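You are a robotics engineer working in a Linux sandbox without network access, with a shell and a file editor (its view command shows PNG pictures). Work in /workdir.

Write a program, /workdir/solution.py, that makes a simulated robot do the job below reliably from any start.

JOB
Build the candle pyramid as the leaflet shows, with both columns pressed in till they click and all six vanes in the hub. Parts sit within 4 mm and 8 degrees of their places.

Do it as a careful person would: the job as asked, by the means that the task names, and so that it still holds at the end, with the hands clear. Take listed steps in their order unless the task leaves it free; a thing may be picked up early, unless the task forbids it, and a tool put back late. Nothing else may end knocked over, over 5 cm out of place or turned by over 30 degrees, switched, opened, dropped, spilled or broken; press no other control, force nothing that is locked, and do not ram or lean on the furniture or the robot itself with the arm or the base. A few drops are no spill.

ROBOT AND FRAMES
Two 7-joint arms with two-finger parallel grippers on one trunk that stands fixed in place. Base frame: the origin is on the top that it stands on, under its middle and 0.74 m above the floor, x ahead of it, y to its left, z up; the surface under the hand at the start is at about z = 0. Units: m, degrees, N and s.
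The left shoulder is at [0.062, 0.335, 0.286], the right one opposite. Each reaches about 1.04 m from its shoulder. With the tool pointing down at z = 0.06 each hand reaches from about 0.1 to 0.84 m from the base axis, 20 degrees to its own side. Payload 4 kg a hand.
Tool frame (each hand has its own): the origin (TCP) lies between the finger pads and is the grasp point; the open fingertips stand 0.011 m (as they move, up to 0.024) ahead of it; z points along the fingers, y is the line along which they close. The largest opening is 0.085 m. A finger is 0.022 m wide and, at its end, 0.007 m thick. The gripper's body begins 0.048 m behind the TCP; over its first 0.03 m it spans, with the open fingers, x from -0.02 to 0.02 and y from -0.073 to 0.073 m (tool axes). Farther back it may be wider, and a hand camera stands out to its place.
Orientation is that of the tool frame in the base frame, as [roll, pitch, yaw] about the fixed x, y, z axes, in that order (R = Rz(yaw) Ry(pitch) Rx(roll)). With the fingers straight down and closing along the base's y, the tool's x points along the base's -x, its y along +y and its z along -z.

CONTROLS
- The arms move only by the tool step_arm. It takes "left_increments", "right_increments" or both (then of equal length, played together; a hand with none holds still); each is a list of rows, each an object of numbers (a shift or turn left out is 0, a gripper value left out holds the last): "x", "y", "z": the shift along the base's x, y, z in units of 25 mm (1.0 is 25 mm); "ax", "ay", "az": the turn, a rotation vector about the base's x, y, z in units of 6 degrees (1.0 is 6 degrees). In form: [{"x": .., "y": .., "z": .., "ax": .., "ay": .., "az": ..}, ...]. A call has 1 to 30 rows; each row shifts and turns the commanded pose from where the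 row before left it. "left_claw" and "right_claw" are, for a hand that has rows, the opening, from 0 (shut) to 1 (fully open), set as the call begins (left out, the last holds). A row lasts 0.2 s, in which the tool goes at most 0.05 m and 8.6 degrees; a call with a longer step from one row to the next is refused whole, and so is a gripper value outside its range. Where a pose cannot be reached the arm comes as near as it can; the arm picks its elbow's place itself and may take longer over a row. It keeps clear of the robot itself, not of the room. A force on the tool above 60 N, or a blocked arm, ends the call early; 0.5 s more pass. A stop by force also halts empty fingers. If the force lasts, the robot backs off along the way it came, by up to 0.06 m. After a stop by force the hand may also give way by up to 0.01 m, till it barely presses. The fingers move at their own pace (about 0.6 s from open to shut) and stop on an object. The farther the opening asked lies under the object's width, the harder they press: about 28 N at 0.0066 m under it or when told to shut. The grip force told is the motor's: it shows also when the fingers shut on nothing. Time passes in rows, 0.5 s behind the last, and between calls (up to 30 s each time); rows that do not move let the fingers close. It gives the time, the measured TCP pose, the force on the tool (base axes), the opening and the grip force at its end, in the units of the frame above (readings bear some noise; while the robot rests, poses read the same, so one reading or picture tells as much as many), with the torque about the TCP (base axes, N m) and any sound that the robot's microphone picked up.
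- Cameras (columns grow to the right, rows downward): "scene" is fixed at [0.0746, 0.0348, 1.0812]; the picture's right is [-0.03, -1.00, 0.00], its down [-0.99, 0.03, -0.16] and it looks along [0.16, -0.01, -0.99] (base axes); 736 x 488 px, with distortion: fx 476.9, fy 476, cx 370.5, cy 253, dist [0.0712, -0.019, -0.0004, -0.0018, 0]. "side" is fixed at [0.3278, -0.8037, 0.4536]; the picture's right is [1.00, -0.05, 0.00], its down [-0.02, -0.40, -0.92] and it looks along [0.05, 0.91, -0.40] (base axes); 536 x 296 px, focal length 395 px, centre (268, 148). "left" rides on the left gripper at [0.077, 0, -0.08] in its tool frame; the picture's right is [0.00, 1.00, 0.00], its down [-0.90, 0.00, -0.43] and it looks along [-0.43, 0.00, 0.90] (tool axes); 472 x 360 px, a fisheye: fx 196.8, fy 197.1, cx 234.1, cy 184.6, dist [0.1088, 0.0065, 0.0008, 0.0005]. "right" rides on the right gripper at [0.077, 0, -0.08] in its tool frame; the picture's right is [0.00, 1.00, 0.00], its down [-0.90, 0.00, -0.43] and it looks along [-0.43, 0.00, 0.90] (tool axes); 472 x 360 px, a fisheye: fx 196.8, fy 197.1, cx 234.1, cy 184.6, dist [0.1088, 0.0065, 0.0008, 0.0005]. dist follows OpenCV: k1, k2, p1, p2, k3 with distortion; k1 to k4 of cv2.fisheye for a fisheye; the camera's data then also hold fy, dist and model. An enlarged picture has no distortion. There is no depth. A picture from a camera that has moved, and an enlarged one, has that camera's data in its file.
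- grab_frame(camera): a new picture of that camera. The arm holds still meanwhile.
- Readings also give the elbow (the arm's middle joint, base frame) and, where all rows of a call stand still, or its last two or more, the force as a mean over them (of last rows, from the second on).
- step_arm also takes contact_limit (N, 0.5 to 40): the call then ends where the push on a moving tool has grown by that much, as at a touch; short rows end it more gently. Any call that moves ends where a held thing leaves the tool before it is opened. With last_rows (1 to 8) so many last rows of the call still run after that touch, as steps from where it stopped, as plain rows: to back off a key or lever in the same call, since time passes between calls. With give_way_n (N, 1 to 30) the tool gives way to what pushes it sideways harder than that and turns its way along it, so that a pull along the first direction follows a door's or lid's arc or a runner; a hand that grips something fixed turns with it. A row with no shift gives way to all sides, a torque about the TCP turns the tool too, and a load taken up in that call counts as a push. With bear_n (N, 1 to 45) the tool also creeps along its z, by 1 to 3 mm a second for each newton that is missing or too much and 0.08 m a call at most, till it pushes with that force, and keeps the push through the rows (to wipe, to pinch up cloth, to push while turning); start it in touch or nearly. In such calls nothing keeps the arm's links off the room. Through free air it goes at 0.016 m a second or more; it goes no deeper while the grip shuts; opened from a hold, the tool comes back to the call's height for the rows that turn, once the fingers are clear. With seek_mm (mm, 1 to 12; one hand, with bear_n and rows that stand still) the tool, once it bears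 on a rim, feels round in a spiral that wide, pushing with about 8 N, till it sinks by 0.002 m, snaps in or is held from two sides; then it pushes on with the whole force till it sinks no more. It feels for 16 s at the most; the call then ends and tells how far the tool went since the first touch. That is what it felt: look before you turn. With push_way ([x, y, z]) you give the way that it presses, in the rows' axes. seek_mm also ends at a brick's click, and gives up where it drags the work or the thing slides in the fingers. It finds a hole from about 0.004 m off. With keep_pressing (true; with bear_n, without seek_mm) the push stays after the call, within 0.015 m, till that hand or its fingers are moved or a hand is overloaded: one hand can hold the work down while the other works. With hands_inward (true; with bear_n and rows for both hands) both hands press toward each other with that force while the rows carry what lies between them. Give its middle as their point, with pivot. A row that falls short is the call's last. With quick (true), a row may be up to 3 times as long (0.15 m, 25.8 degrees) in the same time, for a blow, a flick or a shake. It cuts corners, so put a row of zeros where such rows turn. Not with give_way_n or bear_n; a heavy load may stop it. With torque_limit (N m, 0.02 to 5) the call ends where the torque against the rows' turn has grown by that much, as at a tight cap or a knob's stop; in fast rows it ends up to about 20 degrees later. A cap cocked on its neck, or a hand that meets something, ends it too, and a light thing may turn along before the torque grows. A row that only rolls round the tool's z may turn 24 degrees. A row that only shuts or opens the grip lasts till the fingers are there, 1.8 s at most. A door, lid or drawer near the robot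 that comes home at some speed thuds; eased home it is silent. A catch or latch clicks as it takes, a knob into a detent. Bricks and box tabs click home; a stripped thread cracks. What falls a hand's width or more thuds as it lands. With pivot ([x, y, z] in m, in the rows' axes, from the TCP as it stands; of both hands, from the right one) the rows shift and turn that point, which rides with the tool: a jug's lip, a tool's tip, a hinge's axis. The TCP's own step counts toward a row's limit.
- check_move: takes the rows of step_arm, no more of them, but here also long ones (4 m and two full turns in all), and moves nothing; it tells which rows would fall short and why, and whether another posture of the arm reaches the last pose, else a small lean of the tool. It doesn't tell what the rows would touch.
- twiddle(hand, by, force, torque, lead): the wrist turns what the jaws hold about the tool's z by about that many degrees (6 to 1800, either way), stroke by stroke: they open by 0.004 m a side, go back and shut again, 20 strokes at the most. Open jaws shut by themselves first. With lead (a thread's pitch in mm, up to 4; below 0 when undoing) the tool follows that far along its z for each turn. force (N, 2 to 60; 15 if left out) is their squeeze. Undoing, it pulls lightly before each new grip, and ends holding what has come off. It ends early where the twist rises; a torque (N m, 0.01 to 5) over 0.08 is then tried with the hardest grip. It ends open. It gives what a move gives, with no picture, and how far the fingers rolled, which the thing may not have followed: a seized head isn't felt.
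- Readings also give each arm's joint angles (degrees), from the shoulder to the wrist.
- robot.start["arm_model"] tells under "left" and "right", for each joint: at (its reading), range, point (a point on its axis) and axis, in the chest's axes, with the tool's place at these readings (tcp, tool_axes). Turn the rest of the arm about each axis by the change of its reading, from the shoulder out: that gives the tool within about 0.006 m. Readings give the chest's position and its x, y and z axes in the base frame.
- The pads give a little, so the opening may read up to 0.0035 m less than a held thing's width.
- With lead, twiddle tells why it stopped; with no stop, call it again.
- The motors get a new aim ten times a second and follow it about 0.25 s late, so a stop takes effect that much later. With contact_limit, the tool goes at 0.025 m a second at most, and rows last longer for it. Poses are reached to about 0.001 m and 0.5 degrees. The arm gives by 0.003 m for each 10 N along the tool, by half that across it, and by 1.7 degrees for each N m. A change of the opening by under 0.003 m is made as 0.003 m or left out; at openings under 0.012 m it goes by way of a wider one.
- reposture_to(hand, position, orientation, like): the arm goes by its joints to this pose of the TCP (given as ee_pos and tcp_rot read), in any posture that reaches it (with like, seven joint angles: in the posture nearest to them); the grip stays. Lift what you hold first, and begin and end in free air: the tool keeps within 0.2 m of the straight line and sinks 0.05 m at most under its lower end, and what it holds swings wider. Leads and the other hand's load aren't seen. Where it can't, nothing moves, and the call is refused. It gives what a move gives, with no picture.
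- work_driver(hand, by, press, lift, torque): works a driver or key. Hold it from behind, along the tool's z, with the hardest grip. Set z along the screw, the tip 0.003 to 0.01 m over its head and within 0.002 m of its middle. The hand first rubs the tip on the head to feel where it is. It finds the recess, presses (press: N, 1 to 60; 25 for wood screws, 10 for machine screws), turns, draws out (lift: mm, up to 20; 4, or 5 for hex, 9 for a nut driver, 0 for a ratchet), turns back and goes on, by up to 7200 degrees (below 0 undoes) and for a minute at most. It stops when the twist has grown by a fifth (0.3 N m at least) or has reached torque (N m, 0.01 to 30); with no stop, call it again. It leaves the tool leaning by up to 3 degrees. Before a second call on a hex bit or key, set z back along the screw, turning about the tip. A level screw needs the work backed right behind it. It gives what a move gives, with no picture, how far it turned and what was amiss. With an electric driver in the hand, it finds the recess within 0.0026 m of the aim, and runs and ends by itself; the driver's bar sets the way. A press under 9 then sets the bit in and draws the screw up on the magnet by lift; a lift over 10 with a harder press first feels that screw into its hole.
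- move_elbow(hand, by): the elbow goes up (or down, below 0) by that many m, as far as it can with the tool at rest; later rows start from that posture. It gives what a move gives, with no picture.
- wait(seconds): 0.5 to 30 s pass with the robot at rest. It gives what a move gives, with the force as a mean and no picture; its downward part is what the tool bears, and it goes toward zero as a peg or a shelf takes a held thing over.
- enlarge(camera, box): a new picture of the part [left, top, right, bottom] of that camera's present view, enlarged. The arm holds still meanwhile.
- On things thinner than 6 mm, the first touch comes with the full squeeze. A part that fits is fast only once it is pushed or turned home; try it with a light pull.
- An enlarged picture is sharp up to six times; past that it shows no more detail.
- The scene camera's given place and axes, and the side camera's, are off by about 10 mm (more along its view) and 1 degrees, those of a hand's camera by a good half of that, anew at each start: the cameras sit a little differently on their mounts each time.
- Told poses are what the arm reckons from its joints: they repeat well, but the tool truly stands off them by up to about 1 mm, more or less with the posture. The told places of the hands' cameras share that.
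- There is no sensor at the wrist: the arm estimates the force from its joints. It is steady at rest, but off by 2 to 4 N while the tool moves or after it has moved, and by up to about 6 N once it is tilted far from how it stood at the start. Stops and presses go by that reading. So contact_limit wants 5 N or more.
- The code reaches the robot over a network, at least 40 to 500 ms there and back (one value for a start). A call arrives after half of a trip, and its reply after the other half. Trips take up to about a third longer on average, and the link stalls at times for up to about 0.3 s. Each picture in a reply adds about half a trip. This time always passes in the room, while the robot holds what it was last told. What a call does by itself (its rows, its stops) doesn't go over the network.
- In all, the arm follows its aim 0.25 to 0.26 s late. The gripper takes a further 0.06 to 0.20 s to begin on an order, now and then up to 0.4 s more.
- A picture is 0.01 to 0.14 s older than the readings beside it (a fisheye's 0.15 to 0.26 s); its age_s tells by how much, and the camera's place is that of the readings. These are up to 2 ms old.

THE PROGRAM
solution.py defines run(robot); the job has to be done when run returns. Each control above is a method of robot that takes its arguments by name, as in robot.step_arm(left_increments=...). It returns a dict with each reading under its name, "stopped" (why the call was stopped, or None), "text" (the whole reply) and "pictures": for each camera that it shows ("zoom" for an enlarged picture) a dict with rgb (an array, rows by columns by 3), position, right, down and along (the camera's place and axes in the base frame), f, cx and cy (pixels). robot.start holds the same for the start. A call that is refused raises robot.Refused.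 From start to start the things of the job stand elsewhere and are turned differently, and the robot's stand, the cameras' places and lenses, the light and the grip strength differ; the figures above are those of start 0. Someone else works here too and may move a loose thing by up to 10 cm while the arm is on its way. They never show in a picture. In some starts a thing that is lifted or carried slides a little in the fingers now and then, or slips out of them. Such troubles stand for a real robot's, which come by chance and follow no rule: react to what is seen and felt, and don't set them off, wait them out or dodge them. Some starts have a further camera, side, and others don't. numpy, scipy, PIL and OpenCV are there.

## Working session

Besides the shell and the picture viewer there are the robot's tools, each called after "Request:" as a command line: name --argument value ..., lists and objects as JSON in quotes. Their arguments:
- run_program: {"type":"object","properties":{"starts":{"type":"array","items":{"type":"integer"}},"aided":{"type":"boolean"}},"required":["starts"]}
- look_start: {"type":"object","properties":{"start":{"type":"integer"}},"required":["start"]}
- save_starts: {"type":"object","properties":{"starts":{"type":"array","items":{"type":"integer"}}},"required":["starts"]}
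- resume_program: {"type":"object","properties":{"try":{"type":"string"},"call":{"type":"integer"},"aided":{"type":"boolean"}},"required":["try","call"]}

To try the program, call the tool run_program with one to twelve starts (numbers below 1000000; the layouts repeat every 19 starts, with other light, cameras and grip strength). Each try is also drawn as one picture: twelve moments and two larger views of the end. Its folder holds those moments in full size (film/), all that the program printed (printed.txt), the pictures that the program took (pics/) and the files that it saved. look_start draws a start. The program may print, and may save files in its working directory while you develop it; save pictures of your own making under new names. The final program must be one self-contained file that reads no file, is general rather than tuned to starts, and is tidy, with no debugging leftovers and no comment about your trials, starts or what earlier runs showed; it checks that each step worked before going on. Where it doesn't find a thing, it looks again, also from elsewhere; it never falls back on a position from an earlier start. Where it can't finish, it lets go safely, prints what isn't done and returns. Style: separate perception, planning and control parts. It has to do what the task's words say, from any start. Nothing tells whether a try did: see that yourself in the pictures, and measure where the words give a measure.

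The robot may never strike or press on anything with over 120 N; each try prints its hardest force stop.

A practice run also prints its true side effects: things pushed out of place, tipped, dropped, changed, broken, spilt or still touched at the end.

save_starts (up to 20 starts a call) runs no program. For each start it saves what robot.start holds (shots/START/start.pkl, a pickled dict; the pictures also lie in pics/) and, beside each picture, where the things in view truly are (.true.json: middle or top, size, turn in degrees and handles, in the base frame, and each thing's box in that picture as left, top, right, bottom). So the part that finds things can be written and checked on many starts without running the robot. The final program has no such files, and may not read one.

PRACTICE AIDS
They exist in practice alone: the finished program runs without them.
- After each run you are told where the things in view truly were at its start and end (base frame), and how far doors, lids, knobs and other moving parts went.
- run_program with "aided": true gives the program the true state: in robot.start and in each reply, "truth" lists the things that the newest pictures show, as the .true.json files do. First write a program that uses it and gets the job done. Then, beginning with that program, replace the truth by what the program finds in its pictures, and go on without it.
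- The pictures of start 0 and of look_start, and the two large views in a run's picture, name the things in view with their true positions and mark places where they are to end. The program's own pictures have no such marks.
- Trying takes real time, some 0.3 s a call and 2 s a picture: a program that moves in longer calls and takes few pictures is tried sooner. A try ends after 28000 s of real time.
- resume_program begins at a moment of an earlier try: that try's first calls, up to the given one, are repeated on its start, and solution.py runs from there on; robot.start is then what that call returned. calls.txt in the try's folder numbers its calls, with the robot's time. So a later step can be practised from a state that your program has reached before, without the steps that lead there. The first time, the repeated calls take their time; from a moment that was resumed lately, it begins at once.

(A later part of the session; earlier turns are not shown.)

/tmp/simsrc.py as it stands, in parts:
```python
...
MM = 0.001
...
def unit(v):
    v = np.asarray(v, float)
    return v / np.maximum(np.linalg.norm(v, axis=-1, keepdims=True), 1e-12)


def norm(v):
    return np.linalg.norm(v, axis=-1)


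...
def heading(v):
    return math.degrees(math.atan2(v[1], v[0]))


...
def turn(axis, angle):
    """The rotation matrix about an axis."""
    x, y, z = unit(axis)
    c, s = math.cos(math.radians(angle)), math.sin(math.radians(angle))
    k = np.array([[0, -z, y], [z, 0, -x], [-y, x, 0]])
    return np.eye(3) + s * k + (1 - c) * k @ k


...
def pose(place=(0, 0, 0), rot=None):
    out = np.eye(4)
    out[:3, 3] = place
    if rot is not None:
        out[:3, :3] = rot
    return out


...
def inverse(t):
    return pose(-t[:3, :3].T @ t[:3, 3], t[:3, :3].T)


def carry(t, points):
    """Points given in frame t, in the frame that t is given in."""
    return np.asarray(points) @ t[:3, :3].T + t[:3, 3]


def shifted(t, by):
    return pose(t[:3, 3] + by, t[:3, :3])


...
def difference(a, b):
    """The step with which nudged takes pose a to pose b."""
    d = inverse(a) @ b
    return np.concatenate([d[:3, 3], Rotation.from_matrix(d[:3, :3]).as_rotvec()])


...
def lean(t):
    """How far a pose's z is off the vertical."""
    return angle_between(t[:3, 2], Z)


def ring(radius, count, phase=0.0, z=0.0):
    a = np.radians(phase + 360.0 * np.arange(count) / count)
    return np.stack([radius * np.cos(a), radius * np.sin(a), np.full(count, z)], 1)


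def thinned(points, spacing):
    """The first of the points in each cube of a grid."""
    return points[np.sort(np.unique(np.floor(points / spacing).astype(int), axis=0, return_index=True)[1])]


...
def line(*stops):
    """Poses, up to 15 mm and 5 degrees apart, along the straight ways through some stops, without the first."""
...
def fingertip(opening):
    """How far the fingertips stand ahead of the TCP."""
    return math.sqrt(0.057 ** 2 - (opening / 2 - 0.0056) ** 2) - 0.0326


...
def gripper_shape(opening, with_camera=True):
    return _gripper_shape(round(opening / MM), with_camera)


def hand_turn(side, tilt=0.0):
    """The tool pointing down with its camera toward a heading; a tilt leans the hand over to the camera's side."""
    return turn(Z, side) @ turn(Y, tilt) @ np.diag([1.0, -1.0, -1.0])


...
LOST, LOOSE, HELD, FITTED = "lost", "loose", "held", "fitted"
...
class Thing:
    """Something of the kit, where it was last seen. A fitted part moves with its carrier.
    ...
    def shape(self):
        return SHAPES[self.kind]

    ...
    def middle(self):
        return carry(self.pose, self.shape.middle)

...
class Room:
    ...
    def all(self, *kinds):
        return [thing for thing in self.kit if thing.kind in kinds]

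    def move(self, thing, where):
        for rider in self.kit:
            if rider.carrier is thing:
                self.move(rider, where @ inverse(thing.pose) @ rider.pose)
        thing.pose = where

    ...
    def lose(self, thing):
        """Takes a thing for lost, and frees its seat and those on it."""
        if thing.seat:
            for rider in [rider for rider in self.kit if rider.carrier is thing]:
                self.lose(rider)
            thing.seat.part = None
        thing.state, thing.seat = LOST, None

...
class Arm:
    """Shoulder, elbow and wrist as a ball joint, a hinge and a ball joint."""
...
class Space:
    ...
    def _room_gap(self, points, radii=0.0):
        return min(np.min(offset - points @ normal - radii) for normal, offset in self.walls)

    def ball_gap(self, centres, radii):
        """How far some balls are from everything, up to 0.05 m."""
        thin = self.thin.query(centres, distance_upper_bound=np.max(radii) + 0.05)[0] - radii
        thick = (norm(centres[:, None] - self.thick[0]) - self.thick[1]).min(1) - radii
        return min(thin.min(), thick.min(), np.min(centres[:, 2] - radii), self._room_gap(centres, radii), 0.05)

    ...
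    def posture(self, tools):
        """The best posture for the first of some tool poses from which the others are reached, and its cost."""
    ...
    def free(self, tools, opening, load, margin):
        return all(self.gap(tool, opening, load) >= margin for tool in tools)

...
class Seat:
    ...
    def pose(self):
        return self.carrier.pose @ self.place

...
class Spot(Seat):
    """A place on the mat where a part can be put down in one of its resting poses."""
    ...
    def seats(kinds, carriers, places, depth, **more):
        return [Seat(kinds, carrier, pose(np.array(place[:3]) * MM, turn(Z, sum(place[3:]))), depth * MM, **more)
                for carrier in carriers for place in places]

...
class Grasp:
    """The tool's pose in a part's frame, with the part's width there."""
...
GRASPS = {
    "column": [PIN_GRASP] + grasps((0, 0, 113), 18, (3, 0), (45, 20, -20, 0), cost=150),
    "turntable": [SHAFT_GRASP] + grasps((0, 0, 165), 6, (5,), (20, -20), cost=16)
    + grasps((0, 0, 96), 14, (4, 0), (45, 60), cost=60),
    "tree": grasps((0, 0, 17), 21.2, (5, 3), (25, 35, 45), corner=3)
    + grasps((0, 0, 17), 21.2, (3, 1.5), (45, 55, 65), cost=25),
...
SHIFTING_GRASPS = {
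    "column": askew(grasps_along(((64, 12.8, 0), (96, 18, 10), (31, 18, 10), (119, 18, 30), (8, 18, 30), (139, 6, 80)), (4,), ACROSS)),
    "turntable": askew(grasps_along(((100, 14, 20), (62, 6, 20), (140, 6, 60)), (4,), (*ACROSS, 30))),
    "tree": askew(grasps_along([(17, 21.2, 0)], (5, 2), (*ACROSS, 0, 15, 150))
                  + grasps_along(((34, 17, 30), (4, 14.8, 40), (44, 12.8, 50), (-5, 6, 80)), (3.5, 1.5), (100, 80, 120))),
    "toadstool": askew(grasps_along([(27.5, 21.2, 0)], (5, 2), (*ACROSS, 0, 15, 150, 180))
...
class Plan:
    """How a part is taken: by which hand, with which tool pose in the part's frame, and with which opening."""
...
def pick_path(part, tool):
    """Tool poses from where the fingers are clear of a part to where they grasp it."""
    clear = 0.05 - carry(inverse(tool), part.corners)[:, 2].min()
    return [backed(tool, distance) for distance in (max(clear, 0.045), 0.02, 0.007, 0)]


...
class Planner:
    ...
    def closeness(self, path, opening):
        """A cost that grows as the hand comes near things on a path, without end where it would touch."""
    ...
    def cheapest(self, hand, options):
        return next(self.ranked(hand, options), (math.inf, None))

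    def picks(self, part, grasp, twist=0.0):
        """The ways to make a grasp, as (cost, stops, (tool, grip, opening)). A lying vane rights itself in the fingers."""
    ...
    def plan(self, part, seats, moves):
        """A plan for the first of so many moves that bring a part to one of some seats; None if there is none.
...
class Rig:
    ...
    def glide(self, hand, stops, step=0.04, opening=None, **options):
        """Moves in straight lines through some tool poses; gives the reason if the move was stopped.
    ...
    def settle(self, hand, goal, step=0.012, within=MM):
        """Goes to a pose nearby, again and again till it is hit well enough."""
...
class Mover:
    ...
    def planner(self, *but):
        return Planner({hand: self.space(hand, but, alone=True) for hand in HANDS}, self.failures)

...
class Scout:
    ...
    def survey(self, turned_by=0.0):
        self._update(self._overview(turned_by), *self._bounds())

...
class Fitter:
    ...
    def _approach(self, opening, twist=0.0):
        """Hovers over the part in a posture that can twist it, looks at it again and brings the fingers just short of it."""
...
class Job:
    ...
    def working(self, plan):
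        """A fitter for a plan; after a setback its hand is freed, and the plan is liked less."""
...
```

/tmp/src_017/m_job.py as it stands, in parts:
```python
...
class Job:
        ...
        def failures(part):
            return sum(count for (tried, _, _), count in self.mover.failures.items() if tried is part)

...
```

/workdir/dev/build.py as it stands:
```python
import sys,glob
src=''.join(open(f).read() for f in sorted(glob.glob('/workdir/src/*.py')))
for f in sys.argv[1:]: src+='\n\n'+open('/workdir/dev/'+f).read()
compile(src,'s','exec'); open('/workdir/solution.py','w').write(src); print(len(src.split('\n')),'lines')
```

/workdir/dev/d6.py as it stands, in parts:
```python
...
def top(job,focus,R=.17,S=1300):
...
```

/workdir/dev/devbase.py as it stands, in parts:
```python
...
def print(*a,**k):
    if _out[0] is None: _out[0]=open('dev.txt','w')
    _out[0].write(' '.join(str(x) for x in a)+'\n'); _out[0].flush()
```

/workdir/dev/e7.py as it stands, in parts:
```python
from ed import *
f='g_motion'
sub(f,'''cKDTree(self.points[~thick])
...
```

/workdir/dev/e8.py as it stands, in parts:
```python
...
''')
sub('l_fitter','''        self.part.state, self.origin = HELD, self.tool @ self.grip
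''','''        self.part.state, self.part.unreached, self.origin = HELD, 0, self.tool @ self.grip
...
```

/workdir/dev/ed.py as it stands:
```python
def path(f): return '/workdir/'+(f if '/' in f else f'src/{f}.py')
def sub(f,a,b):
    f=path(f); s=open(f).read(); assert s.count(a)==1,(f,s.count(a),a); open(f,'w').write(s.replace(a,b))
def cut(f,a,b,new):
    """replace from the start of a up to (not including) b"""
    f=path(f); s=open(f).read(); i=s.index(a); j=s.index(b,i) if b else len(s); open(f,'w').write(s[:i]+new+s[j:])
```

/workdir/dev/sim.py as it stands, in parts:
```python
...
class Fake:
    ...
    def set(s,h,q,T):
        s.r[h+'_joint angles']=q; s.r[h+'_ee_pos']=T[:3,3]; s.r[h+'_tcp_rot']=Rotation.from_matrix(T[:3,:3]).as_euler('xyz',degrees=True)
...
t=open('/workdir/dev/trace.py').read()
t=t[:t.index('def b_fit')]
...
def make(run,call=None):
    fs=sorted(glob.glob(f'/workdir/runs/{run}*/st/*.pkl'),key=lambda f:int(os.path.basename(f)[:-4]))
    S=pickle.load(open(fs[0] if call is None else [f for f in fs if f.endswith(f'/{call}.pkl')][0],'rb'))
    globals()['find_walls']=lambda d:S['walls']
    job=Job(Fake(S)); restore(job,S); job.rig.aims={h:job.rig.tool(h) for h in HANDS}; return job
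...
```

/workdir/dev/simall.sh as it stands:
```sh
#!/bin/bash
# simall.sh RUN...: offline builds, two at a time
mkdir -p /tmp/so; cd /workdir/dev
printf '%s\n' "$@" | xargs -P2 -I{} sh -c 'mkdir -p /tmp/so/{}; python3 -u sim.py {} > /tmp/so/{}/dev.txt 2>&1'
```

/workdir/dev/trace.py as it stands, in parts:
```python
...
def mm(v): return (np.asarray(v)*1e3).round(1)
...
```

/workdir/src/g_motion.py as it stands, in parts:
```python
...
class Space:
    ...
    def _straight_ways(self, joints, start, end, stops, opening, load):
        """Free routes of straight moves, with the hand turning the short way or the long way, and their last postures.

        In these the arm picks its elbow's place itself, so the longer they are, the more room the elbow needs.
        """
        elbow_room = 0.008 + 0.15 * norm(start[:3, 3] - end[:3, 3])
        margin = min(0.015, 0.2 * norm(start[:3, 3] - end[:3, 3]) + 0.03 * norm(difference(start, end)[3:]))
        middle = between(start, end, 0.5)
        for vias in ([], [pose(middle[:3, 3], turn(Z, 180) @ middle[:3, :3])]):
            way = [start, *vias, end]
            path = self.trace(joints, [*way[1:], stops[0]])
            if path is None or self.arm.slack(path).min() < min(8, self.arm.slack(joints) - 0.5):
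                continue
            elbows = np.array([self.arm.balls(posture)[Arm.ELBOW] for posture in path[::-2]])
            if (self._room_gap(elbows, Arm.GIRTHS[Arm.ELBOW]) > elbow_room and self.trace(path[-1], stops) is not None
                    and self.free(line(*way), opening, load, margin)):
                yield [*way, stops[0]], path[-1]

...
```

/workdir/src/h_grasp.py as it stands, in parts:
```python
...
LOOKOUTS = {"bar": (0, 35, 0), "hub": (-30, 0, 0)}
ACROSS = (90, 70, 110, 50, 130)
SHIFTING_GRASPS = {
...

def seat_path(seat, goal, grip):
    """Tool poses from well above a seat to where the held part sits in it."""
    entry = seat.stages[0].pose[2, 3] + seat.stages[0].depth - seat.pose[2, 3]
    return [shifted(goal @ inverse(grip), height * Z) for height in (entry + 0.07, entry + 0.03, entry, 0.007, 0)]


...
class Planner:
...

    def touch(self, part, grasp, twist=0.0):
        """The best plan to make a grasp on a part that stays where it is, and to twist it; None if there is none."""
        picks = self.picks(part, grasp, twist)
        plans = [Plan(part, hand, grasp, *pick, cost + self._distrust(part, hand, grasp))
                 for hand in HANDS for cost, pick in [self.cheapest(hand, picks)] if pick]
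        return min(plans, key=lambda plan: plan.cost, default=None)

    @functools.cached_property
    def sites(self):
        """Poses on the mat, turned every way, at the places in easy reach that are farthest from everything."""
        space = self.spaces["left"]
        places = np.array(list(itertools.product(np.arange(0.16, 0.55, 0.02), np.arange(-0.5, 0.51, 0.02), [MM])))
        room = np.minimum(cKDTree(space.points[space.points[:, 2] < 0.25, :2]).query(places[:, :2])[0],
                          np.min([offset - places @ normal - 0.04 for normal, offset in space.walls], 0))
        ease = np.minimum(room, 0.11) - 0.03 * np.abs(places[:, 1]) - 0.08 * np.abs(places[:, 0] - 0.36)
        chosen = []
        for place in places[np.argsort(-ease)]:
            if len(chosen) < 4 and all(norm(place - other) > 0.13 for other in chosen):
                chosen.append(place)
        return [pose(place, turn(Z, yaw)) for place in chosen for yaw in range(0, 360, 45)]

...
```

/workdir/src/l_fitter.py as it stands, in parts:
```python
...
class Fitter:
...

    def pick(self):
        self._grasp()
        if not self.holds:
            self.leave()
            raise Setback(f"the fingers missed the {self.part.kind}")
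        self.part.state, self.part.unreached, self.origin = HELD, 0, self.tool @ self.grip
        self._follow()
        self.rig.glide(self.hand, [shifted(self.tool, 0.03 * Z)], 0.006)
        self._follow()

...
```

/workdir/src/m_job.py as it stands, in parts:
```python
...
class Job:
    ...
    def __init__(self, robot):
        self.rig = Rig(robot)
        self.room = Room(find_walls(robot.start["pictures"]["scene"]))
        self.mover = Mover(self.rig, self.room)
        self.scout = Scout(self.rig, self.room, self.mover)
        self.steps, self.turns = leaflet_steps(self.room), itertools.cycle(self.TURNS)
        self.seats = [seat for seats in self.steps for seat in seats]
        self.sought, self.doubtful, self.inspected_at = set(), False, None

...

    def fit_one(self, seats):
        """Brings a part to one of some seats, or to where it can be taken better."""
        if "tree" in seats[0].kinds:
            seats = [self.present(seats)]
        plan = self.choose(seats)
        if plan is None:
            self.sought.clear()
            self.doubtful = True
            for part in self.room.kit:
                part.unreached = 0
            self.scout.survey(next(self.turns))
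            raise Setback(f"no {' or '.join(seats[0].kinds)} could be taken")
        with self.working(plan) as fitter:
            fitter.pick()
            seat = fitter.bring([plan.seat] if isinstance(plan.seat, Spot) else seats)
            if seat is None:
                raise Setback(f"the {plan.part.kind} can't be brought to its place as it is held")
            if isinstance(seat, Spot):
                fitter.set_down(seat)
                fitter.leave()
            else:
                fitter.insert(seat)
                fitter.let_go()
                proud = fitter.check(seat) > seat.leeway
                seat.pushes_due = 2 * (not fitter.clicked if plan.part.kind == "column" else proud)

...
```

```bash
cd /workdir/dev && cat > /tmp/e.py <<'EOF'
from ed import *
sub('g_motion','''        In these the arm picks its elbow's place itself, so the longer they are, the more room the elbow needs.
        """
        elbow_room = 0.008 + 0.15 * norm(start[:3, 3] - end[:3, 3])
        margin = min(0.015, 0.2 * norm(start[:3, 3] - end[:3, 3]) + 0.03 * norm(difference(start, end)[3:]))
''','''        In these the arm picks its elbow's place itself, so the longer they are, the more room the elbow needs,
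        and more still where they come near the shoulder's singular posture.
        """
        length = norm(start[:3, 3] - end[:3, 3])
        margin = min(0.015, 0.2 * length + 0.03 * norm(difference(start, end)[3:]))
''')
sub('g_motion','''            if (self._room_gap(elbows, Arm.GIRTHS[Arm.ELBOW]) > elbow_room and''','''            elbow_room = 0.008 + length * (0.15 if np.hypot(path[:, 1], np.abs(path[:, 2]) - 90).min() > 35 else 0.5)
            if (self._room_gap(elbows, Arm.GIRTHS[Arm.ELBOW]) > elbow_room and''')

cut('h_grasp','''    @functools.cached_property
    def sites(self):''','''        chosen = []
        for place in places''','''    def room_at(self, places):
        """How far some places on the mat are from everything; walls count as nearer than they are."""
        space = self.spaces["left"]
        return np.minimum(cKDTree(space.points[space.points[:, 2] < 0.25, :2]).query(places[:, :2])[0],
                          np.min([offset - places @ normal - 0.06 for normal, offset in space.walls], 0))

    def shove(self, part):
        """The best plan to push a part with shut fingers to a spot where it has more room; None if there is none."""
        space, skin, options = self.spaces["left"], carry(part.pose, part.shape.skin), []
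        body = thinned(skin[skin[:, 2] > skin[:, 2].min() + 3 * MM], 0.003)
        for way in ring(SHOVE, 12):
            if all(space.ball_gap(body + share * way, 0.0) > 1.5 * MM for share in np.linspace(0.25, 1, 8)):
                room = self.room_at(body + way)
                cost = -2000 * (room.min() + np.minimum(room, 0.1).mean())
                for tool, awkwardness in shoving_poses(skin, unit(way)):
                    path = pick_path(part, tool)
                    if space.free(line(tool, shifted(tool, way)), 0.0, None, MM):
                        options.append((cost + awkwardness + self.closeness(path, 0.0), [path[0], tool, shifted(tool, way)],
                                        (inverse(part.pose) @ tool, shifted(part.pose, way))))
        plans = [Plan(part, hand, Grasp(best[0], 0.0, 0.0), best[0], inverse(best[0]), 0.0,
                      cost + 25 * self.failures[part, hand], Spot(part.kind, best[1]))
                 for hand in HANDS for cost, best in [self.cheapest(hand, options)] if best]
        return min(plans, key=lambda plan: plan.cost, default=None)

    @functools.cached_property
    def sites(self):
        """Poses on the mat, turned every way, at the places in easy reach that are farthest from everything."""
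        places = np.array(list(itertools.product(np.arange(0.16, 0.55, 0.02), np.arange(-0.5, 0.51, 0.02), [MM])))
        ease = np.minimum(self.room_at(places), 0.11) - 0.03 * np.abs(places[:, 1]) - 0.08 * np.abs(places[:, 0] - 0.36)
''')
sub('h_grasp','''def seat_path(''','''def shoving_poses(skin, way):
    """The poses of a shut hand just behind a part's skin, from which it can push it one way, and their costs."""
    axes, shut = np.array([way, np.cross(Z, way), Z]), gripper_shape(0.0).skin
    part = skin @ axes.T
    for side, tilt in itertools.product(range(0, 360, 45), (0, 20, -20, 40)):
        rot = hand_turn(heading(way) + side, tilt)
        hand = shut @ (axes @ rot).T
        tip = hand[hand[:, 2].argmin()] * Z + fingertip(0.0) * (axes @ rot[:, 2]) * [1, 1, 0]
        for share, cost in ((0.5, 0), (0.25, 60), (0.75, 60)):
            place = np.array([0, part[:, 1].min() + share * np.ptp(part[:, 1]), max(0.0, part[:, 2].min()) + 2.5 * MM]) - tip
            low = (hand + place)[hand[:, 2] + place[2] < part[:, 2].max() + 3 * MM]
            ahead = part[np.abs(part[:, 1] - low[:, 1].mean()) < np.ptp(low[:, 1]) / 2 + 3 * MM]
            place[0] += ahead[:, 0].min() - low[:, 0].max() - 3 * MM
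            yield pose(place @ axes, rot), cost + abs(tilt) + 15 * bool(side % 90)


def seat_path(''')
sub('h_grasp','''ACROSS = (90''','''SHOVE = 0.05
ACROSS = (90''')
sub('l_fitter','''    def pick(self):''','''    def shove(self):
        """Pushes the part toward its spot with shut fingers. It may turn or roll, so it has to be sought again."""
        rig, hand, part = self.rig, self.hand, self.part
        way = self.plan.seat.pose[:3, 3] - part.pose[:3, 3]
        path = self._approach(0.0)
        rig.settle(hand, path[-1], 0.003)
        rig.glide(hand, [shifted(path[-1], way)], 0.004, contact_limit=10)
        self.room.move(part, self.tool @ self.grip)
        self.room.lose(part)
        back = shifted(self.tool, -0.005 * unit(way))
        rig.glide(hand, [back, shifted(back, path[0][:3, 3] - path[-1][:3, 3])], 0.008)

    def pick(self):''')
sub('m_job','''        if plan is None:
            self.sought.clear()
            self.doubtful = True
            for part in self.room.kit:
                part.unreached = 0
            self.scout.survey(next(self.turns))
            raise''','''        self.vain_choices = 0 if plan else self.vain_choices + 1
        if plan is None:
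            self.make_way(seats[0].kinds)
            raise''')
sub('m_job','''    def fit_one(self, seats):''','''    def make_way(self, kinds):
        """With no part of some kinds to be had, looks at everything again, and by turns pushes one to where it has room."""
        parts = sorted((part for part in self.room.all(*kinds) if part.state == LOOSE), key=lambda p: self.mover.failures[p])
        plans = (self.mover.planner(part).shove(part) for part in parts)
        self.sought.clear()
        for part in self.room.kit:
            part.unreached = 0
        if self.vain_choices % 2 == 0 and (plan := next(filter(None, plans), None)):
            with self.working(plan) as fitter:
                fitter.shove()
        else:
            self.doubtful = True
            self.scout.survey(next(self.turns))

    def fit_one(self, seats):''')
sub('m_job','''        self.sought, self.doubtful, self.inspected_at = set(), False, None''','''        self.sought, self.doubtful, self.inspected_at, self.vain_choices = set(), False, None, 0''')
EOF
PYTHONPATH=.:$PYTHONPATH python3 /tmp/e.py; cat d6.py | head -40; ls ../runs/023_start54/st | sort -n | tr '\n' ' '; sed -n 176,200p ../runs/023_start54/dev.txt | cut -c1-200
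```

```text
from sim import *
def top(job,focus,R=.17,S=1300):
    n=int(2*R*S); im=np.full((n,n,3),255,np.uint8); c=focus.middle
    P=lambda p:(int(n/2-(p[1]-c[1])*S),int(n/2-(p[0]-c[0])*S))
    sp=job.mover.space('left',(focus,),True)
    for p,r in sorted(zip(sp.points,sp.radii),key=lambda e:e[0][2]):
        z=min(p[2]/.25,1); col=(int(230-230*z),int(230-150*z),int(230))
        cv2.circle(im,P(p),int(r*S) if r>.02 else 1,col,1 if r>.02 else -1)
    for nrm,off in sp.walls:
        t=np.cross(nrm,Z); cv2.line(im,P(nrm*off-2*t),P(nrm*off+2*t),(0,0,0),1)
    for p in carry(focus.pose,focus.shape.skin): cv2.circle(im,P(p),0,(255,0,0),-1)
    return im
def opts(job,v,seats):
    P=job.mover.planner(v)
    print(v.kind,mm(v.middle),Rotation.from_matrix(v.pose[:3,:3]).as_euler('xyz',degrees=True),mm(v.corners[:,2].min()),'seat',[(mm(s.pose[:3,3]),round(heading(s.pose[:3,0]))) for s in seats])
    for i,g in enumerate(GRASPS[v.kind]+SHIFTING_GRASPS[v.kind]):
        pk=P.picks(v,g)
        if pk: print('  ',i,g in GRASPS[v.kind],'%.0f w%.1f'%(g.cost,g.width*1e3),len(pk),'%.0f'%min(p[0] for p in pk),['%.0f'%P.cheapest(h,pk)[0] for h in HANDS],['%.0f'%P._landing(seats,g,h)[0] for h in HANDS] if g in GRASPS[v.kind] else '')
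if __name__=='__main__':
    ims=[]
    for r,c in ((19,128),(20,800),(22,1041),(23,772),(24,844),(25,307)):
        job=make(f'017_start{r}',c); seats=job.open_seats(); print('==',r)
        for v in [t for t in job.room.all(*seats[0].kinds) if t.state==LOOSE][:1]:
            opts(job,v,seats); ims.append(top(job,v))
    cv2.imwrite('/workdir/view/a.png',np.vstack([np.hstack(ims[:3]),np.hstack(ims[3:6])]))
49.pkl 88.pkl 121.pkl 152.pkl 179.pkl 217.pkl 261.pkl 299.pkl 336.pkl 375.pkl 409.pkl 427.pkl 439.pkl 448.pkl 480.pkl 493.pkl 523.pkl 542.pkl 574.pkl 590.pkl 620.pkl 633.pkl 664.pkl 676.pkl 709.pkl 721.pkl 751.pkl 763.pkl 793.pkl 806.pkl INSPECT t825 c427 pics 110 .. 113 cpu 74
    column [ 0.1 -0.  -0.8  0.   0.1  0. ] 0.86 
    column [-0.1 -0.  -0.6  0.1  0.1  0. ] 0.88 
    turntable [-0.2 -0.1 -0.2 -0.1 -0.1 -0. ] 0.85 
    tree [ 0.5  0.1 -0.   0.2  0.2 -0. ] 0.82 
    toadstool [-0.   0.2  0.5  1.2 -0.   0. ] 0.89 
    tree [ 0.  -0.7 -0.  -0.3 -0.   0. ] 0.75 
    candle [ 0.1 -0.4  0.2 -0.1 -0.1 -0. ] 0.96 
    candle [ 0.2 -0.2  0.4 -0.1  0.5 -0. ] 0.97 
    candle [-0.1 -0.3  0.6  0.1 -0.1  0. ] 0.96 
    candle [0.3 0.2 0.5 0.5 0.1 0. ] 0.91 

PLAN t825 c427 bar [452.6 -44.3   4.8] lean 0 right Spot cost 49/211 tilt 0 side -83 cpu 75
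 confirm 1.00 [-0.4 -0.1 -0. ] 0.1 pic 114
 picked t845 c435 opening 23.9
  >> call 436 step_arm t=847 stopped in row 5 (right hand): the held thing left the tool; the commanded pose is now the measured one ['stopped in row 5 (right hand): the held thing left the tool; the 
 LOSE bar held [449.2 -44.4  34.3]
Setback: the right hand didn't arrive: stopped in row 5 (right hand): the held thing left the tool; the commanded pose is now the measured one.
SURVEY t872 c448 lost [] ba90 ho90 ra97 tu85 hu96 ba80 co86 co88 va94 va91 va91 va91 va89 va88 ca96 ca96 ca91 ca97 tr75 tr82 to89 kn90 kn87 cpu 77
SURVEY t921 c480 lost [] ba90 ho90 ra97 tu85 hu96 ba80 co86 co88 va94 va91 va91 va91 va89 va88 ca96 ca96 ca91 ca97 tr75 tr82 to89 kn90 kn87 cpu 90
Setback: no bar could be taken.
 park left True t952 c491
INSPECT t955 c493 pics 142 .. 145 cpu 95
    column [ 0.   0.1 -0.7  0.   0.1 -0. ] 0.88 
    column [-0.  -0.1 -0.5 -0.   0.1 -0. ] 0.89 
```

```bash
cd /workdir/dev && cat > sv2.py <<'EOF'
"""sv2.py RUN CALL KIND: a shove planned and drawn"""
from d6 import *
ims=[]
for a in sys.argv[1:]:
    run,call,kind=a.split(':'); job=make(run,None if call=='-' else call)
    for v in [t for t in job.room.all(kind) if t.state==LOOSE][:2]:
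        t0=time.process_time(); p=job.mover.planner(v).shove(v); im=top(job,v); n=im.shape[0]; c=v.middle; S=1300
        P=lambda p:(int(n/2-(p[1]-c[1])*S),int(n/2-(p[0]-c[0])*S))
        if p:
            T=v.pose@p.tool; print(a,p.hand,'cost %.0f tilt %.0f'%(p.cost,180-lean(T)),'way',mm(p.seat.pose[:3,3]-v.pose[:3,3]),'cpu %.1f'%(time.process_time()-t0))
            H=carry(T,gripper_shape(0.).skin)
            for q in H[H[:,2]<.04]: cv2.circle(im,P(q),1,(0,140,0),-1)
            for q in carry(p.seat.pose,v.shape.skin)[::5]: cv2.circle(im,P(q),0,(0,0,0),-1)
        else: print(a,None)
        ims.append(im)
while len(ims)%4: ims.append(ims[0]*0)
cv2.imwrite('/workdir/view/a.png',np.vstack([np.hstack(ims[k:k+4]) for k in range(0,len(ims),4)]))
EOF
python3 sv2.py 023_start54:542:bar 018_start27:-:knob 023_start55:-:vane 023_start53:-:toadstool 023_start53:-:candle
```

```text
023_start54:542:bar left cost -59 tilt 0 way [  0. -50.   0.] cpu 1.6
018_start27:-:knob None
018_start27:-:knob left cost -111 tilt 20 way [-43.3 -25.    0. ] cpu 2.8
023_start55:-:vane left cost -127 tilt 0 way [ 0. 50.  0.] cpu 2.2
023_start55:-:vane None
023_start53:-:toadstool left cost 24 tilt 20 way [-25.   43.3   0. ] cpu 0.5
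023_start53:-:candle None
023_start53:-:candle None
```

View /workdir/view/a.png

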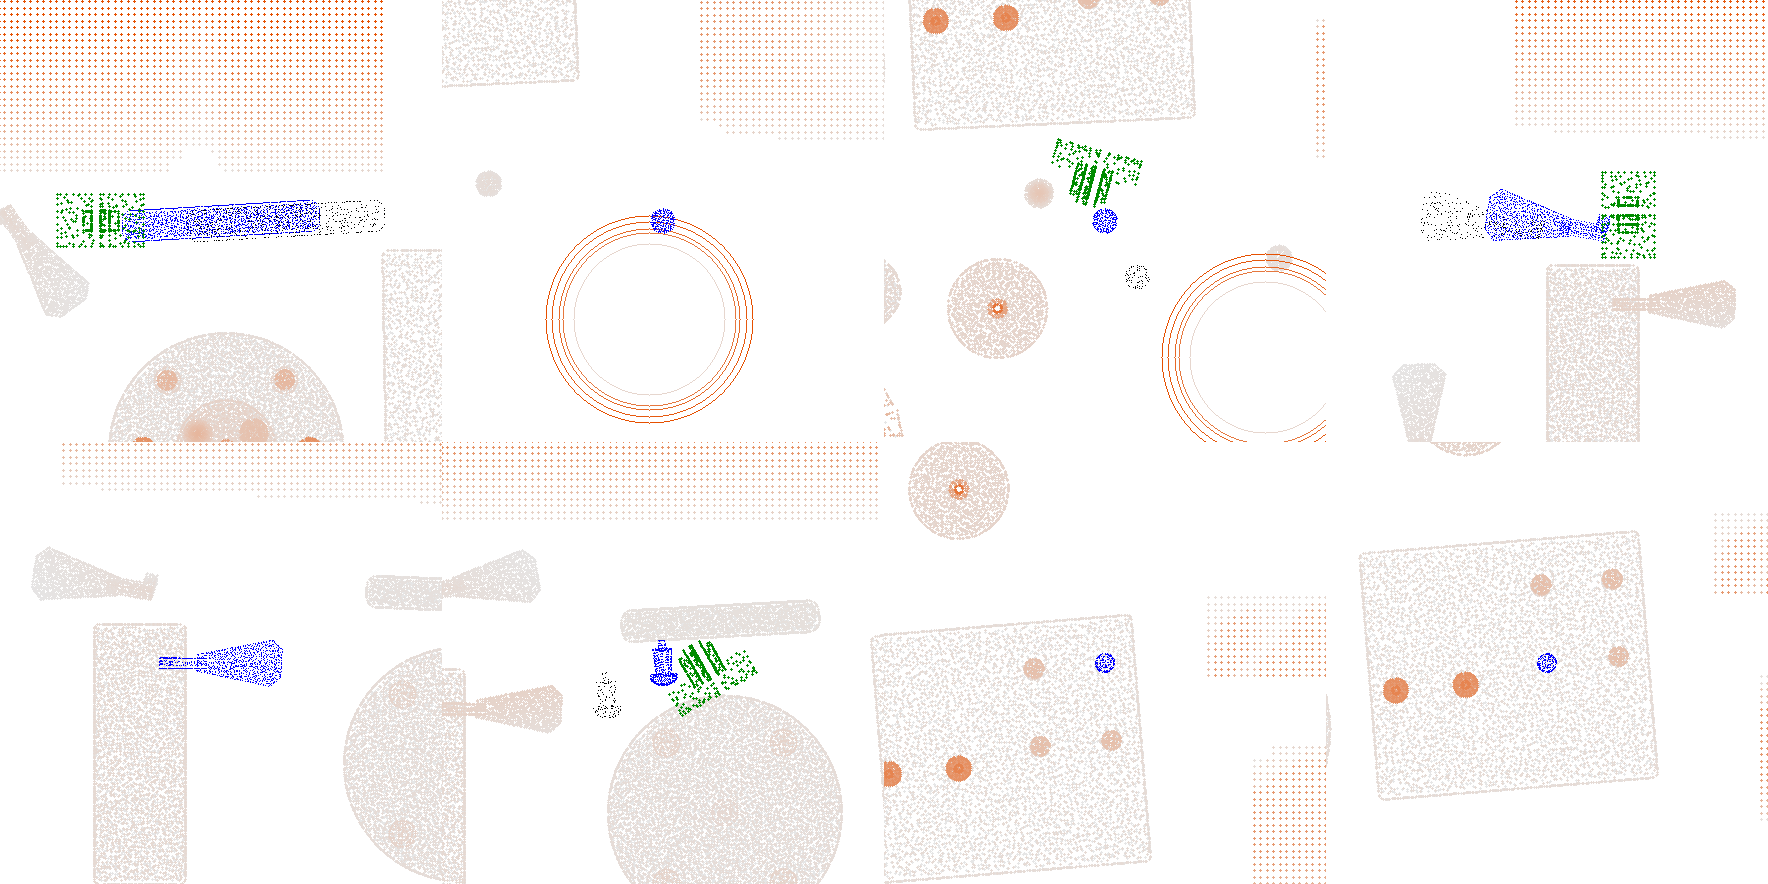

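```bash
cd /workdir/dev && cat > /tmp/e.py <<'EOF'
from ed import *
cut('h_grasp','''    def shove(self, part):''','''        plans = [Plan(part, hand, Grasp(''','''    def _tightness(self, part):
        """A cost for how hard it is to get the fingers round a part where it lies."""
        choice = sorted(GRASPS[part.kind] + SHIFTING_GRASPS[part.kind], key=lambda grasp: grasp.cost)
        costs = (grasp.cost + min(cost for cost, *_ in picks) for grasp in choice if (picks := self.picks(part, grasp)))
        return min(itertools.islice(costs, 4), default=500.0) - 1500 * min(0.1, self.room_at(part.middle[None])[0])

    def shove(self, part):
        """The best plan to push a part with shut fingers to a spot where it can be taken better; None if there is none."""
        space, skin, options = self.spaces["left"], carry(part.pose, part.shape.skin), []
        body = thinned(skin[skin[:, 2] > skin[:, 2].min() + 3 * MM], 0.003)
        for way in ring(1, 12):
            steps = list(itertools.takewhile(lambda length: space.ball_gap(body + length * way, 0.0) > 1.5 * MM, SHOVES))
            if len(steps) > 3:
                spot = shifted(part.pose, steps[-1] * way)
                tightness = self._tightness(Thing(part.kind, spot))
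                for tool, awkwardness in shoving_poses(skin, way):
                    path, end = pick_path(part, tool), shifted(tool, steps[-1] * way)
                    if space.free([tool, *line(tool, end)], 0.0, None, MM):
                        options.append((tightness + awkwardness + self.closeness(path, 0.0), [path[0], tool, end],
                                        (inverse(part.pose) @ tool, spot)))
''')
sub('h_grasp','SHOVE = 0.05\n','SHOVES = np.arange(0.01, 0.046, 0.005)\n')
sub('h_grasp','''    for side, tilt in itertools.product(range(0, 360, 45), (0, 20, -20, 40)):
        rot = hand_turn(heading(way) + side, tilt)
''','''    leanings = [(0, 0), *itertools.product(range(0, 360, 90), (20, 35))]
    for side, (toward, tilt) in itertools.product(range(0, 360, 45), leanings):
        rot = hand_turn(heading(way) + toward, tilt) @ turn(Z, side)
''')
sub('h_grasp','cost + abs(tilt) + 15','cost + tilt + 15')
EOF
PYTHONPATH=.:$PYTHONPATH python3 /tmp/e.py; python3 sv2.py 023_start54:542:bar 018_start27:-:knob 023_start53:-:toadstool
```

```text
023_start54:542:bar right cost 54 tilt 20 way [-39.  -22.5   0. ] cpu 5.3
018_start27:-:knob None
018_start27:-:knob left cost 38 tilt 20 way [-39.  -22.5   0. ] cpu 10.3
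023_start53:-:toadstool left cost 104 tilt 20 way [-22.5  39.    0. ] cpu 1.4
```

View /workdir/view/a.png

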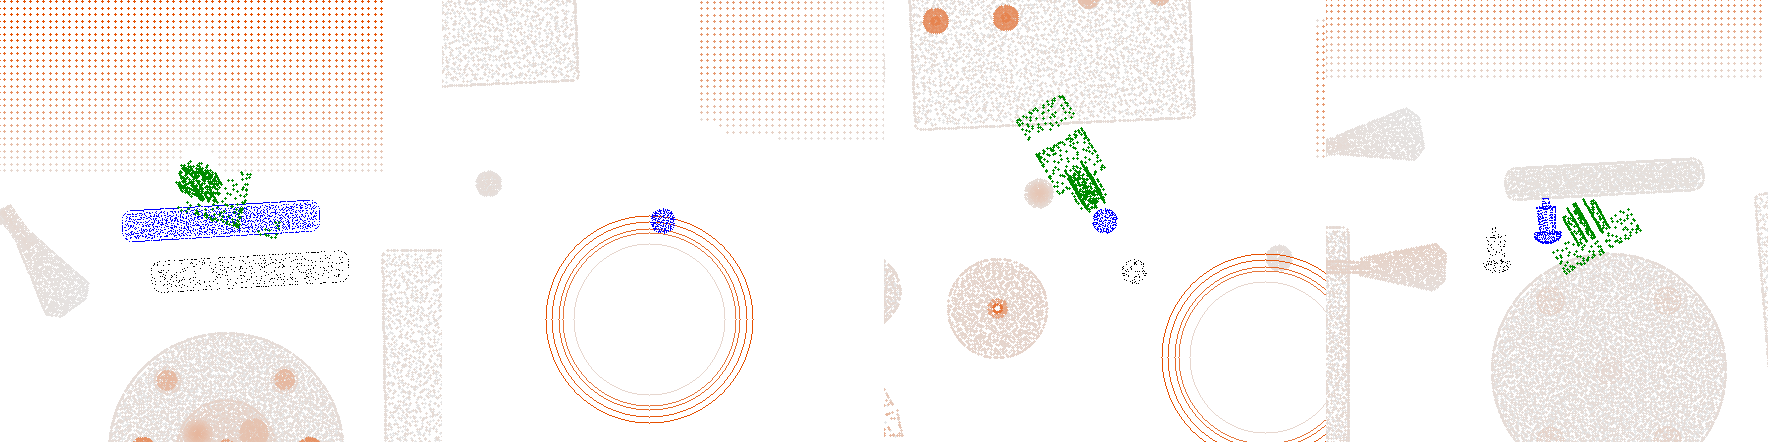

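```bash
cd /workdir && python3 dev/build.py devbase.py trace.py && echo "023_start54 542" > dev/resume.txt && grep -n "^542\b\|^ *542" runs/023_start54/calls.txt | cut -c1-150; cd dev; rm -rf /tmp/so; (nohup ./simall.sh 017_start19 017_start20 017_start21 017_start22 017_start23 017_start24 017_start25 017_start26 018_start27 018_start28 018_start29 018_start31 018_start32 018_start33 018_start35 018_start36 018_start37 023_start53 023_start55 > /dev/null 2>&1 &)
```

```text
3115 lines
542:542 1054.5 s enlarge
```

Request:
resume_program --try "023_start54" --call 542 --aided true

```text
start 54: the program ran to its end; ended at 2271 s after 540 calls; force stops 0; side effects: none; picture: runs/024_start54/film.png
truly, at the start (base frame, m): round pyramid base middle [0.282, -0.045, 0.015], turned -90.0 degrees; red column knob middle [0.111, -0.253, 0.009], turned -173.0 degrees; red column knob middle [0.149, -0.3, 0.009], turned 88.0 degrees; white turntable middle [0.403, -0.204, 0.099], turned -89.0 degrees; small toadstool middle [0.268, -0.403, 0.018], turned -112.0 degrees; small fir tree middle [0.486, -0.026, 0.018], turned 173.0 degrees; small fir tree middle [0.194, -0.25, 0.027], turned -145.0 degrees; red candle middle [0.342, -0.303, 0.034], turned -89.0 degrees; red candle middle [0.343, -0.358, 0.034], turned -89.0 degrees; red candle middle [0.402, -0.302, 0.034], turned -89.0 degrees; red candle middle [0.403, -0.357, 0.034], turned -89.0 degrees; cross bar middle [0.453, -0.044, 0.005], turned -83.0 degrees; red vane hub middle [0.066, -0.082, 0.011], turned -168.0 degrees; wooden vane middle [0.065, 0.197, 0.007], turned -157.0 degrees; wooden vane middle [0.107, 0.047, 0.007], turned -94.0 degrees; wooden vane middle [0.199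, 0.104, 0.007], turned -31.0 degrees
truly, at the end (base frame, m): round pyramid base middle [0.284, -0.046, 0.015], turned -90.0 degrees; red column knob middle [0.285, -0.11, 0.16], turned 126.0 degrees; red column knob middle [0.284, 0.018, 0.16], turned -113.0 degrees; white turntable middle [0.284, -0.046, 0.099], turned 30.0 degrees; small toadstool middle [0.297, -0.067, 0.044], turned 157.0 degrees; small fir tree middle [0.259, -0.046, 0.053], turned -147.0 degrees; small fir tree middle [0.297, -0.024, 0.053], turned -105.0 degrees; red candle middle [0.338, -0.09, 0.046], turned -53.0 degrees; red candle middle [0.23, -0.001, 0.046], turned 85.0 degrees; red candle middle [0.337, 0.0, 0.046], turned 0.0 degrees; red candle middle [0.231, -0.091, 0.046], turned 44.0 degrees; cross bar middle [0.284, -0.046, 0.146], turned -90.0 degrees; red vane hub middle [0.284, -0.046, 0.189], turned -99.0 degrees; wooden vane middle [0.34, -0.024, 0.2], turned 21.0 degrees; wooden vane middle [0.275, -0.105, 0.2], turned -99.0 degrees; wooden vane middle [0.237, -0.008, 0.2], turned 141.0 degrees
```

```bash
cd /workdir && rm -f dev/resume.txt; ls runs | grep -v sim_ | tail -3; sed -n 1,40p runs/024_start54/dev.txt | cut -c1-200; python3 dev/sm.py 024 | cut -c1-220 | tail -30; pgrep -fa sim.py
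```

```text
023_start55
023_start56
024_start54
 park right True t1062 c545
 park left True t1089 c557
INSPECT t1092 c559 pics 0 .. 3 cpu 6
    column [ 0.1  0.1 -0.6  0.   0.1  0. ] 0.88 
    column [-0.  -0.  -0.6  0.   0.1 -0. ] 0.89 
    turntable [-0.2 -0.  -0.1 -0.  -0.1  0. ] 0.86 
    tree [ 1.8  0.8  0.1  0.1 -0.   0. ] 0.83 
    toadstool [ 0.2 -1.2  0.5  0.7  0.6  0. ] 0.88 
    tree [ 0.4 -1.8 -0.1 -0.  -0.1  0. ] 0.82 
    candle [-0.1 -0.4  0.1  0.1  0.2 -0. ] 0.92 
    candle [ 0.4 -0.2  0.4 -0.2  0.4 -0. ] 0.97 
    candle [-0.2 -0.1  0.4  0.4  0.  -0. ] 0.91 
    candle [ 0.4  0.1  0.4  0.4 -0.  -0. ] 0.96 
SURVEY t1141 c589 lost [] ba90 ho90 ra97 tu86 hu96 ba80 co88 co89 va94 va91 va91 va91 va89 va88 ca92 ca91 ca96 ca97 tr82 tr83 to88 kn90 kn87 cpu 24
Setback: no bar could be taken.
 park right True t1152 c590
 park left True t1179 c600
INSPECT t1182 c602 pics 28 .. 31 cpu 29
    column [-0.1 -0.  -0.7 -0.1  0.2  0. ] 0.88 
    column [-0.  -0.1 -0.6 -0.   0.1  0. ] 0.89 
    turntable [-0.3 -0.  -0.1  0.  -0.1  0. ] 0.86 
    tree [ 1.8  1.   0.   0.4  0.2 -0. ] 0.83 
    toadstool [ 0.3 -1.5  0.5  0.5  0.5  0. ] 0.88 
    tree [ 0.3 -2.1 -0.2 -0.1  0.1 -0. ] 0.82 
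    candle [ 0.  -0.3  0.5  0.4 -0.2  0. ] 0.92 
    candle [-0.1 -0.2  0.3 -0.   1.   0. ] 0.97 
    candle [ 0.1 -0.2  0.5  0.3 -0.3  0. ] 0.91 
    candle [ 0.4  0.1  0.3  0.3  0.1 -0. ] 0.96 

PLAN t1182 c602 bar [457.3 -39.8   4.9] lean 0 right Spot cost 0/53 tilt 20 side 163 cpu 45
 confirm 0.95 [-0.4  0.1 -0. ] 0.6 pic 32
 LOSE bar loose [419.  -62.8   3.9]
Setback: no bar could be taken.
SURVEY t1260 c624 lost [] ba90 ho90 ra97 tu86 hu96 ba78 co88 co89 va94 va91 va91 va91 va89 va88 ca92 ca91 ca96 ca97 tr82 tr83 to88 kn90 kn87 cpu 48

PLAN t1260 c624 bar [428.7 -46.2   5. ] lean 0 right BarSeat cost 0/55 tilt 0 side 95 cpu 48
 confirm 1.00 [-0.   0.3 -0. ] 0.1 pic 36
 picked t1277 c633 opening 23.9
 meas r sup 0.83 0.91 0.90 part [ 0.2 -0.1  1.  -0.4  0.3 -0. ] guide [-0.   0.3 -0.2  0.   0.  -0.1] off [35.5 -0.1 82.9] 0.7 pic 37
 watch True t1289 c638 side 59 (own 90) elev 14 dist 0.29 cpu 0.5
024_start54: I559 S589() 
   [None no bar could be taken.] I602 >barR 
   [c602 no bar could be taken.] S624() barR knoL 
   [c670 the knob isn't where it was.] S693() knoR knoR hubL vanL 
   [c813 the vane wasn't seen in its seat.] I859 vanL vanR vanR vanL >vanR S1019() vanR 
   [c1019 the vane wasn't seen in its seat.] I1070 I1080 
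   The pyramid is built. 
   END real 1373 cpu 170 calls 1082
```

```bash
cd /workdir/dev && for d in /tmp/so/*; do echo "$(basename $d) $(grep -c Setback $d/dev.txt) $(grep -c Spot $d/dev.txt) $(tail -2 $d/dev.txt | tr '\n' ' ' | cut -c1-120)"; done
```

```text
017_start19 0 1 The pyramid is built. END t 1153 cpu 82 
017_start20 0 2 The pyramid is built. END t 1240 cpu 108 
017_start21 0 0 The pyramid is built. END t 1049 cpu 55 
017_start22 0 1 The pyramid is built. END t 1169 cpu 82 
017_start23 0 0 The pyramid is built. END t 1119 cpu 52 
017_start24 1 1 The pyramid is built. END t 1267 cpu 145 
017_start25 0 1 The pyramid is built. END t 1154 cpu 58 
017_start26 0 1 The pyramid is built. END t 1122 cpu 62 
018_start27 0 3 The pyramid is built. END t 1240 cpu 99 
018_start28 0 1 The pyramid is built. END t 1147 cpu 82 
018_start29 0 2 The pyramid is built. END t 1125 cpu 88 
018_start31 0 2 The pyramid is built. END t 1242 cpu 89 
018_start32 2 2 The pyramid is built. END t 1124 cpu 92 
018_start33 0 3 The pyramid is built. END t 1166 cpu 128 
018_start35 0 0 The pyramid is built. END t 1108 cpu 60 
018_start36 0 3 The pyramid is built. END t 1311 cpu 94 
018_start37 3 2 The pyramid is built. END t 1190 cpu 96 
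023_start53 3 3 The pyramid is built. END t 1249 cpu 102 
023_start55 2 2 The pyramid is built. END t 1295 cpu 105 
```

```bash
cd /workdir/dev && for r in 017_start24 018_start32 018_start37 023_start53 023_start55; do echo == $r; grep -B3 Setback /tmp/so/$r/dev.txt | grep -v "^--" | cut -c1-170; done; grep -B4 "wasn't seen" ../runs/024_start54/dev.txt | cut -c1-200
```

```text
== 017_start24
 park right False t901 c415
 LOSE vane held [171.7 362.6   7.2]
 settled to (-34, 9)
Setback: the vane can't be brought to its place as it is held.
== 018_start32
PLAN t352 c176 tree [ 180.  -120.     9.1] lean 99 left Seat cost 33/206 tilt 54 side -0 cpu 20
 park right True t357 c177
 park left True t360 c178
Setback: the left hand found no way to the tree.
PLAN t360 c178 tree [ 180.  -120.     9.1] lean 99 left Seat cost 25/230 tilt 54 side -0 cpu 26
 park right True t362 c179
 park left True t364 c180
Setback: the left hand found no way to the tree.
== 018_start37
PLAN t995 c459 vane [350.  370.2   7.2] lean 39 right Seat cost 48/283 tilt 16 side 83 cpu 55
 park left True t999 c460
 park right True t1008 c463
Setback: the right hand found no way to the vane.
PLAN t1008 c463 vane [350.  370.2   7.2] lean 39 right Seat cost 44/323 tilt 16 side 83 cpu 61
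 park left True t1010 c464
 park right True t1011 c465
Setback: the right hand found no way to the vane.
PLAN t1106 c508 vane [350.  370.2   7.2] lean 39 right Seat cost 18/344 tilt 16 side -97 cpu 71
 park left True t1109 c509
 park right True t1113 c510
Setback: the right hand found no way to the vane.
== 023_start53
PLAN t1003 c463 vane [288.2 449.3   7.3] lean 38 right Seat cost 18/269 tilt 23 side -40 cpu 57
 park left True t1006 c464
 park right True t1010 c465
Setback: the right hand found no way to the vane.
PLAN t1010 c465 vane [288.2 449.3   7.3] lean 38 right Seat cost 14/307 tilt 23 side -40 cpu 60
 park left True t1011 c466
 park right True t1013 c467
Setback: the right hand found no way to the vane.
PLAN t1066 c492 vane [288.2 449.3   7.3] lean 38 right Seat cost 48/355 tilt 23 side 140 cpu 64
 park left True t1070 c493
 park right True t1081 c495
Setback: the right hand found no way to the vane.
== 023_start55

PLAN t273 c127 tree [174.9 141.3  26.6] lean 0 left Seat cost 0/58 tilt 25 side -61 cpu 12
  !! cannot follow right [ 92.  35.   5. 134. 126.  44.  10.]
Setback: the right hand didn't arrive: blocked.

PLAN t280 c129 tree [174.9 141.3  26.6] lean 0 left Seat cost 10/84 tilt 25 side -61 cpu 20
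  !! cannot follow right [ 92.  35.   5. 134. 126.  44.  10.]
Setback: the right hand didn't arrive: blocked.
  press t1716 c838 asked -4.8 got [ 0.1  0.3 -1.4] Fmax [ 0.8 -0.1  6.6] F [1.5 0.8 2.8] 
 inserted t1716 c838 clicked False off [ 0.2 -0.  -0.1] F [1.5 0.8 2.8]
 meas lr sup 0.37 0.74 0.76 part [-0.1  0.7 -1.1 -1.1  0.3  1.1] guide [ 1.5  0.7 -0.5 -0.2  2.4  1.2] off [ 1.5 -1.1 -0.7] 2.1 pic 92
 LOSE vane loose [237.4  -7.8 201.9]
Setback: the vane wasn't seen in its seat.
--
  press t2170 c1046 asked -4.7 got [ 0.2 -0.2 -1.9] Fmax [ 1.1 -1.4  6.1] F [-0.1 -0.7  0.6] 
 inserted t2170 c1046 clicked False off [-0.2  0.3 -0.6] F [-0.1 -0.7  0.6]
 meas rl sup 0.37 0.70 0.69 part [ 0.4  0.3 -0.   0.3 -0.3  0.2] guide [ 2.1 -0.1 -1.   1.   2.5  0.2] off [-1.3  1.8  0.2] 2.7 pic 141
 LOSE vane loose [328.8 -81.9 202.9]
Setback: the vane wasn't seen in its seat.
```

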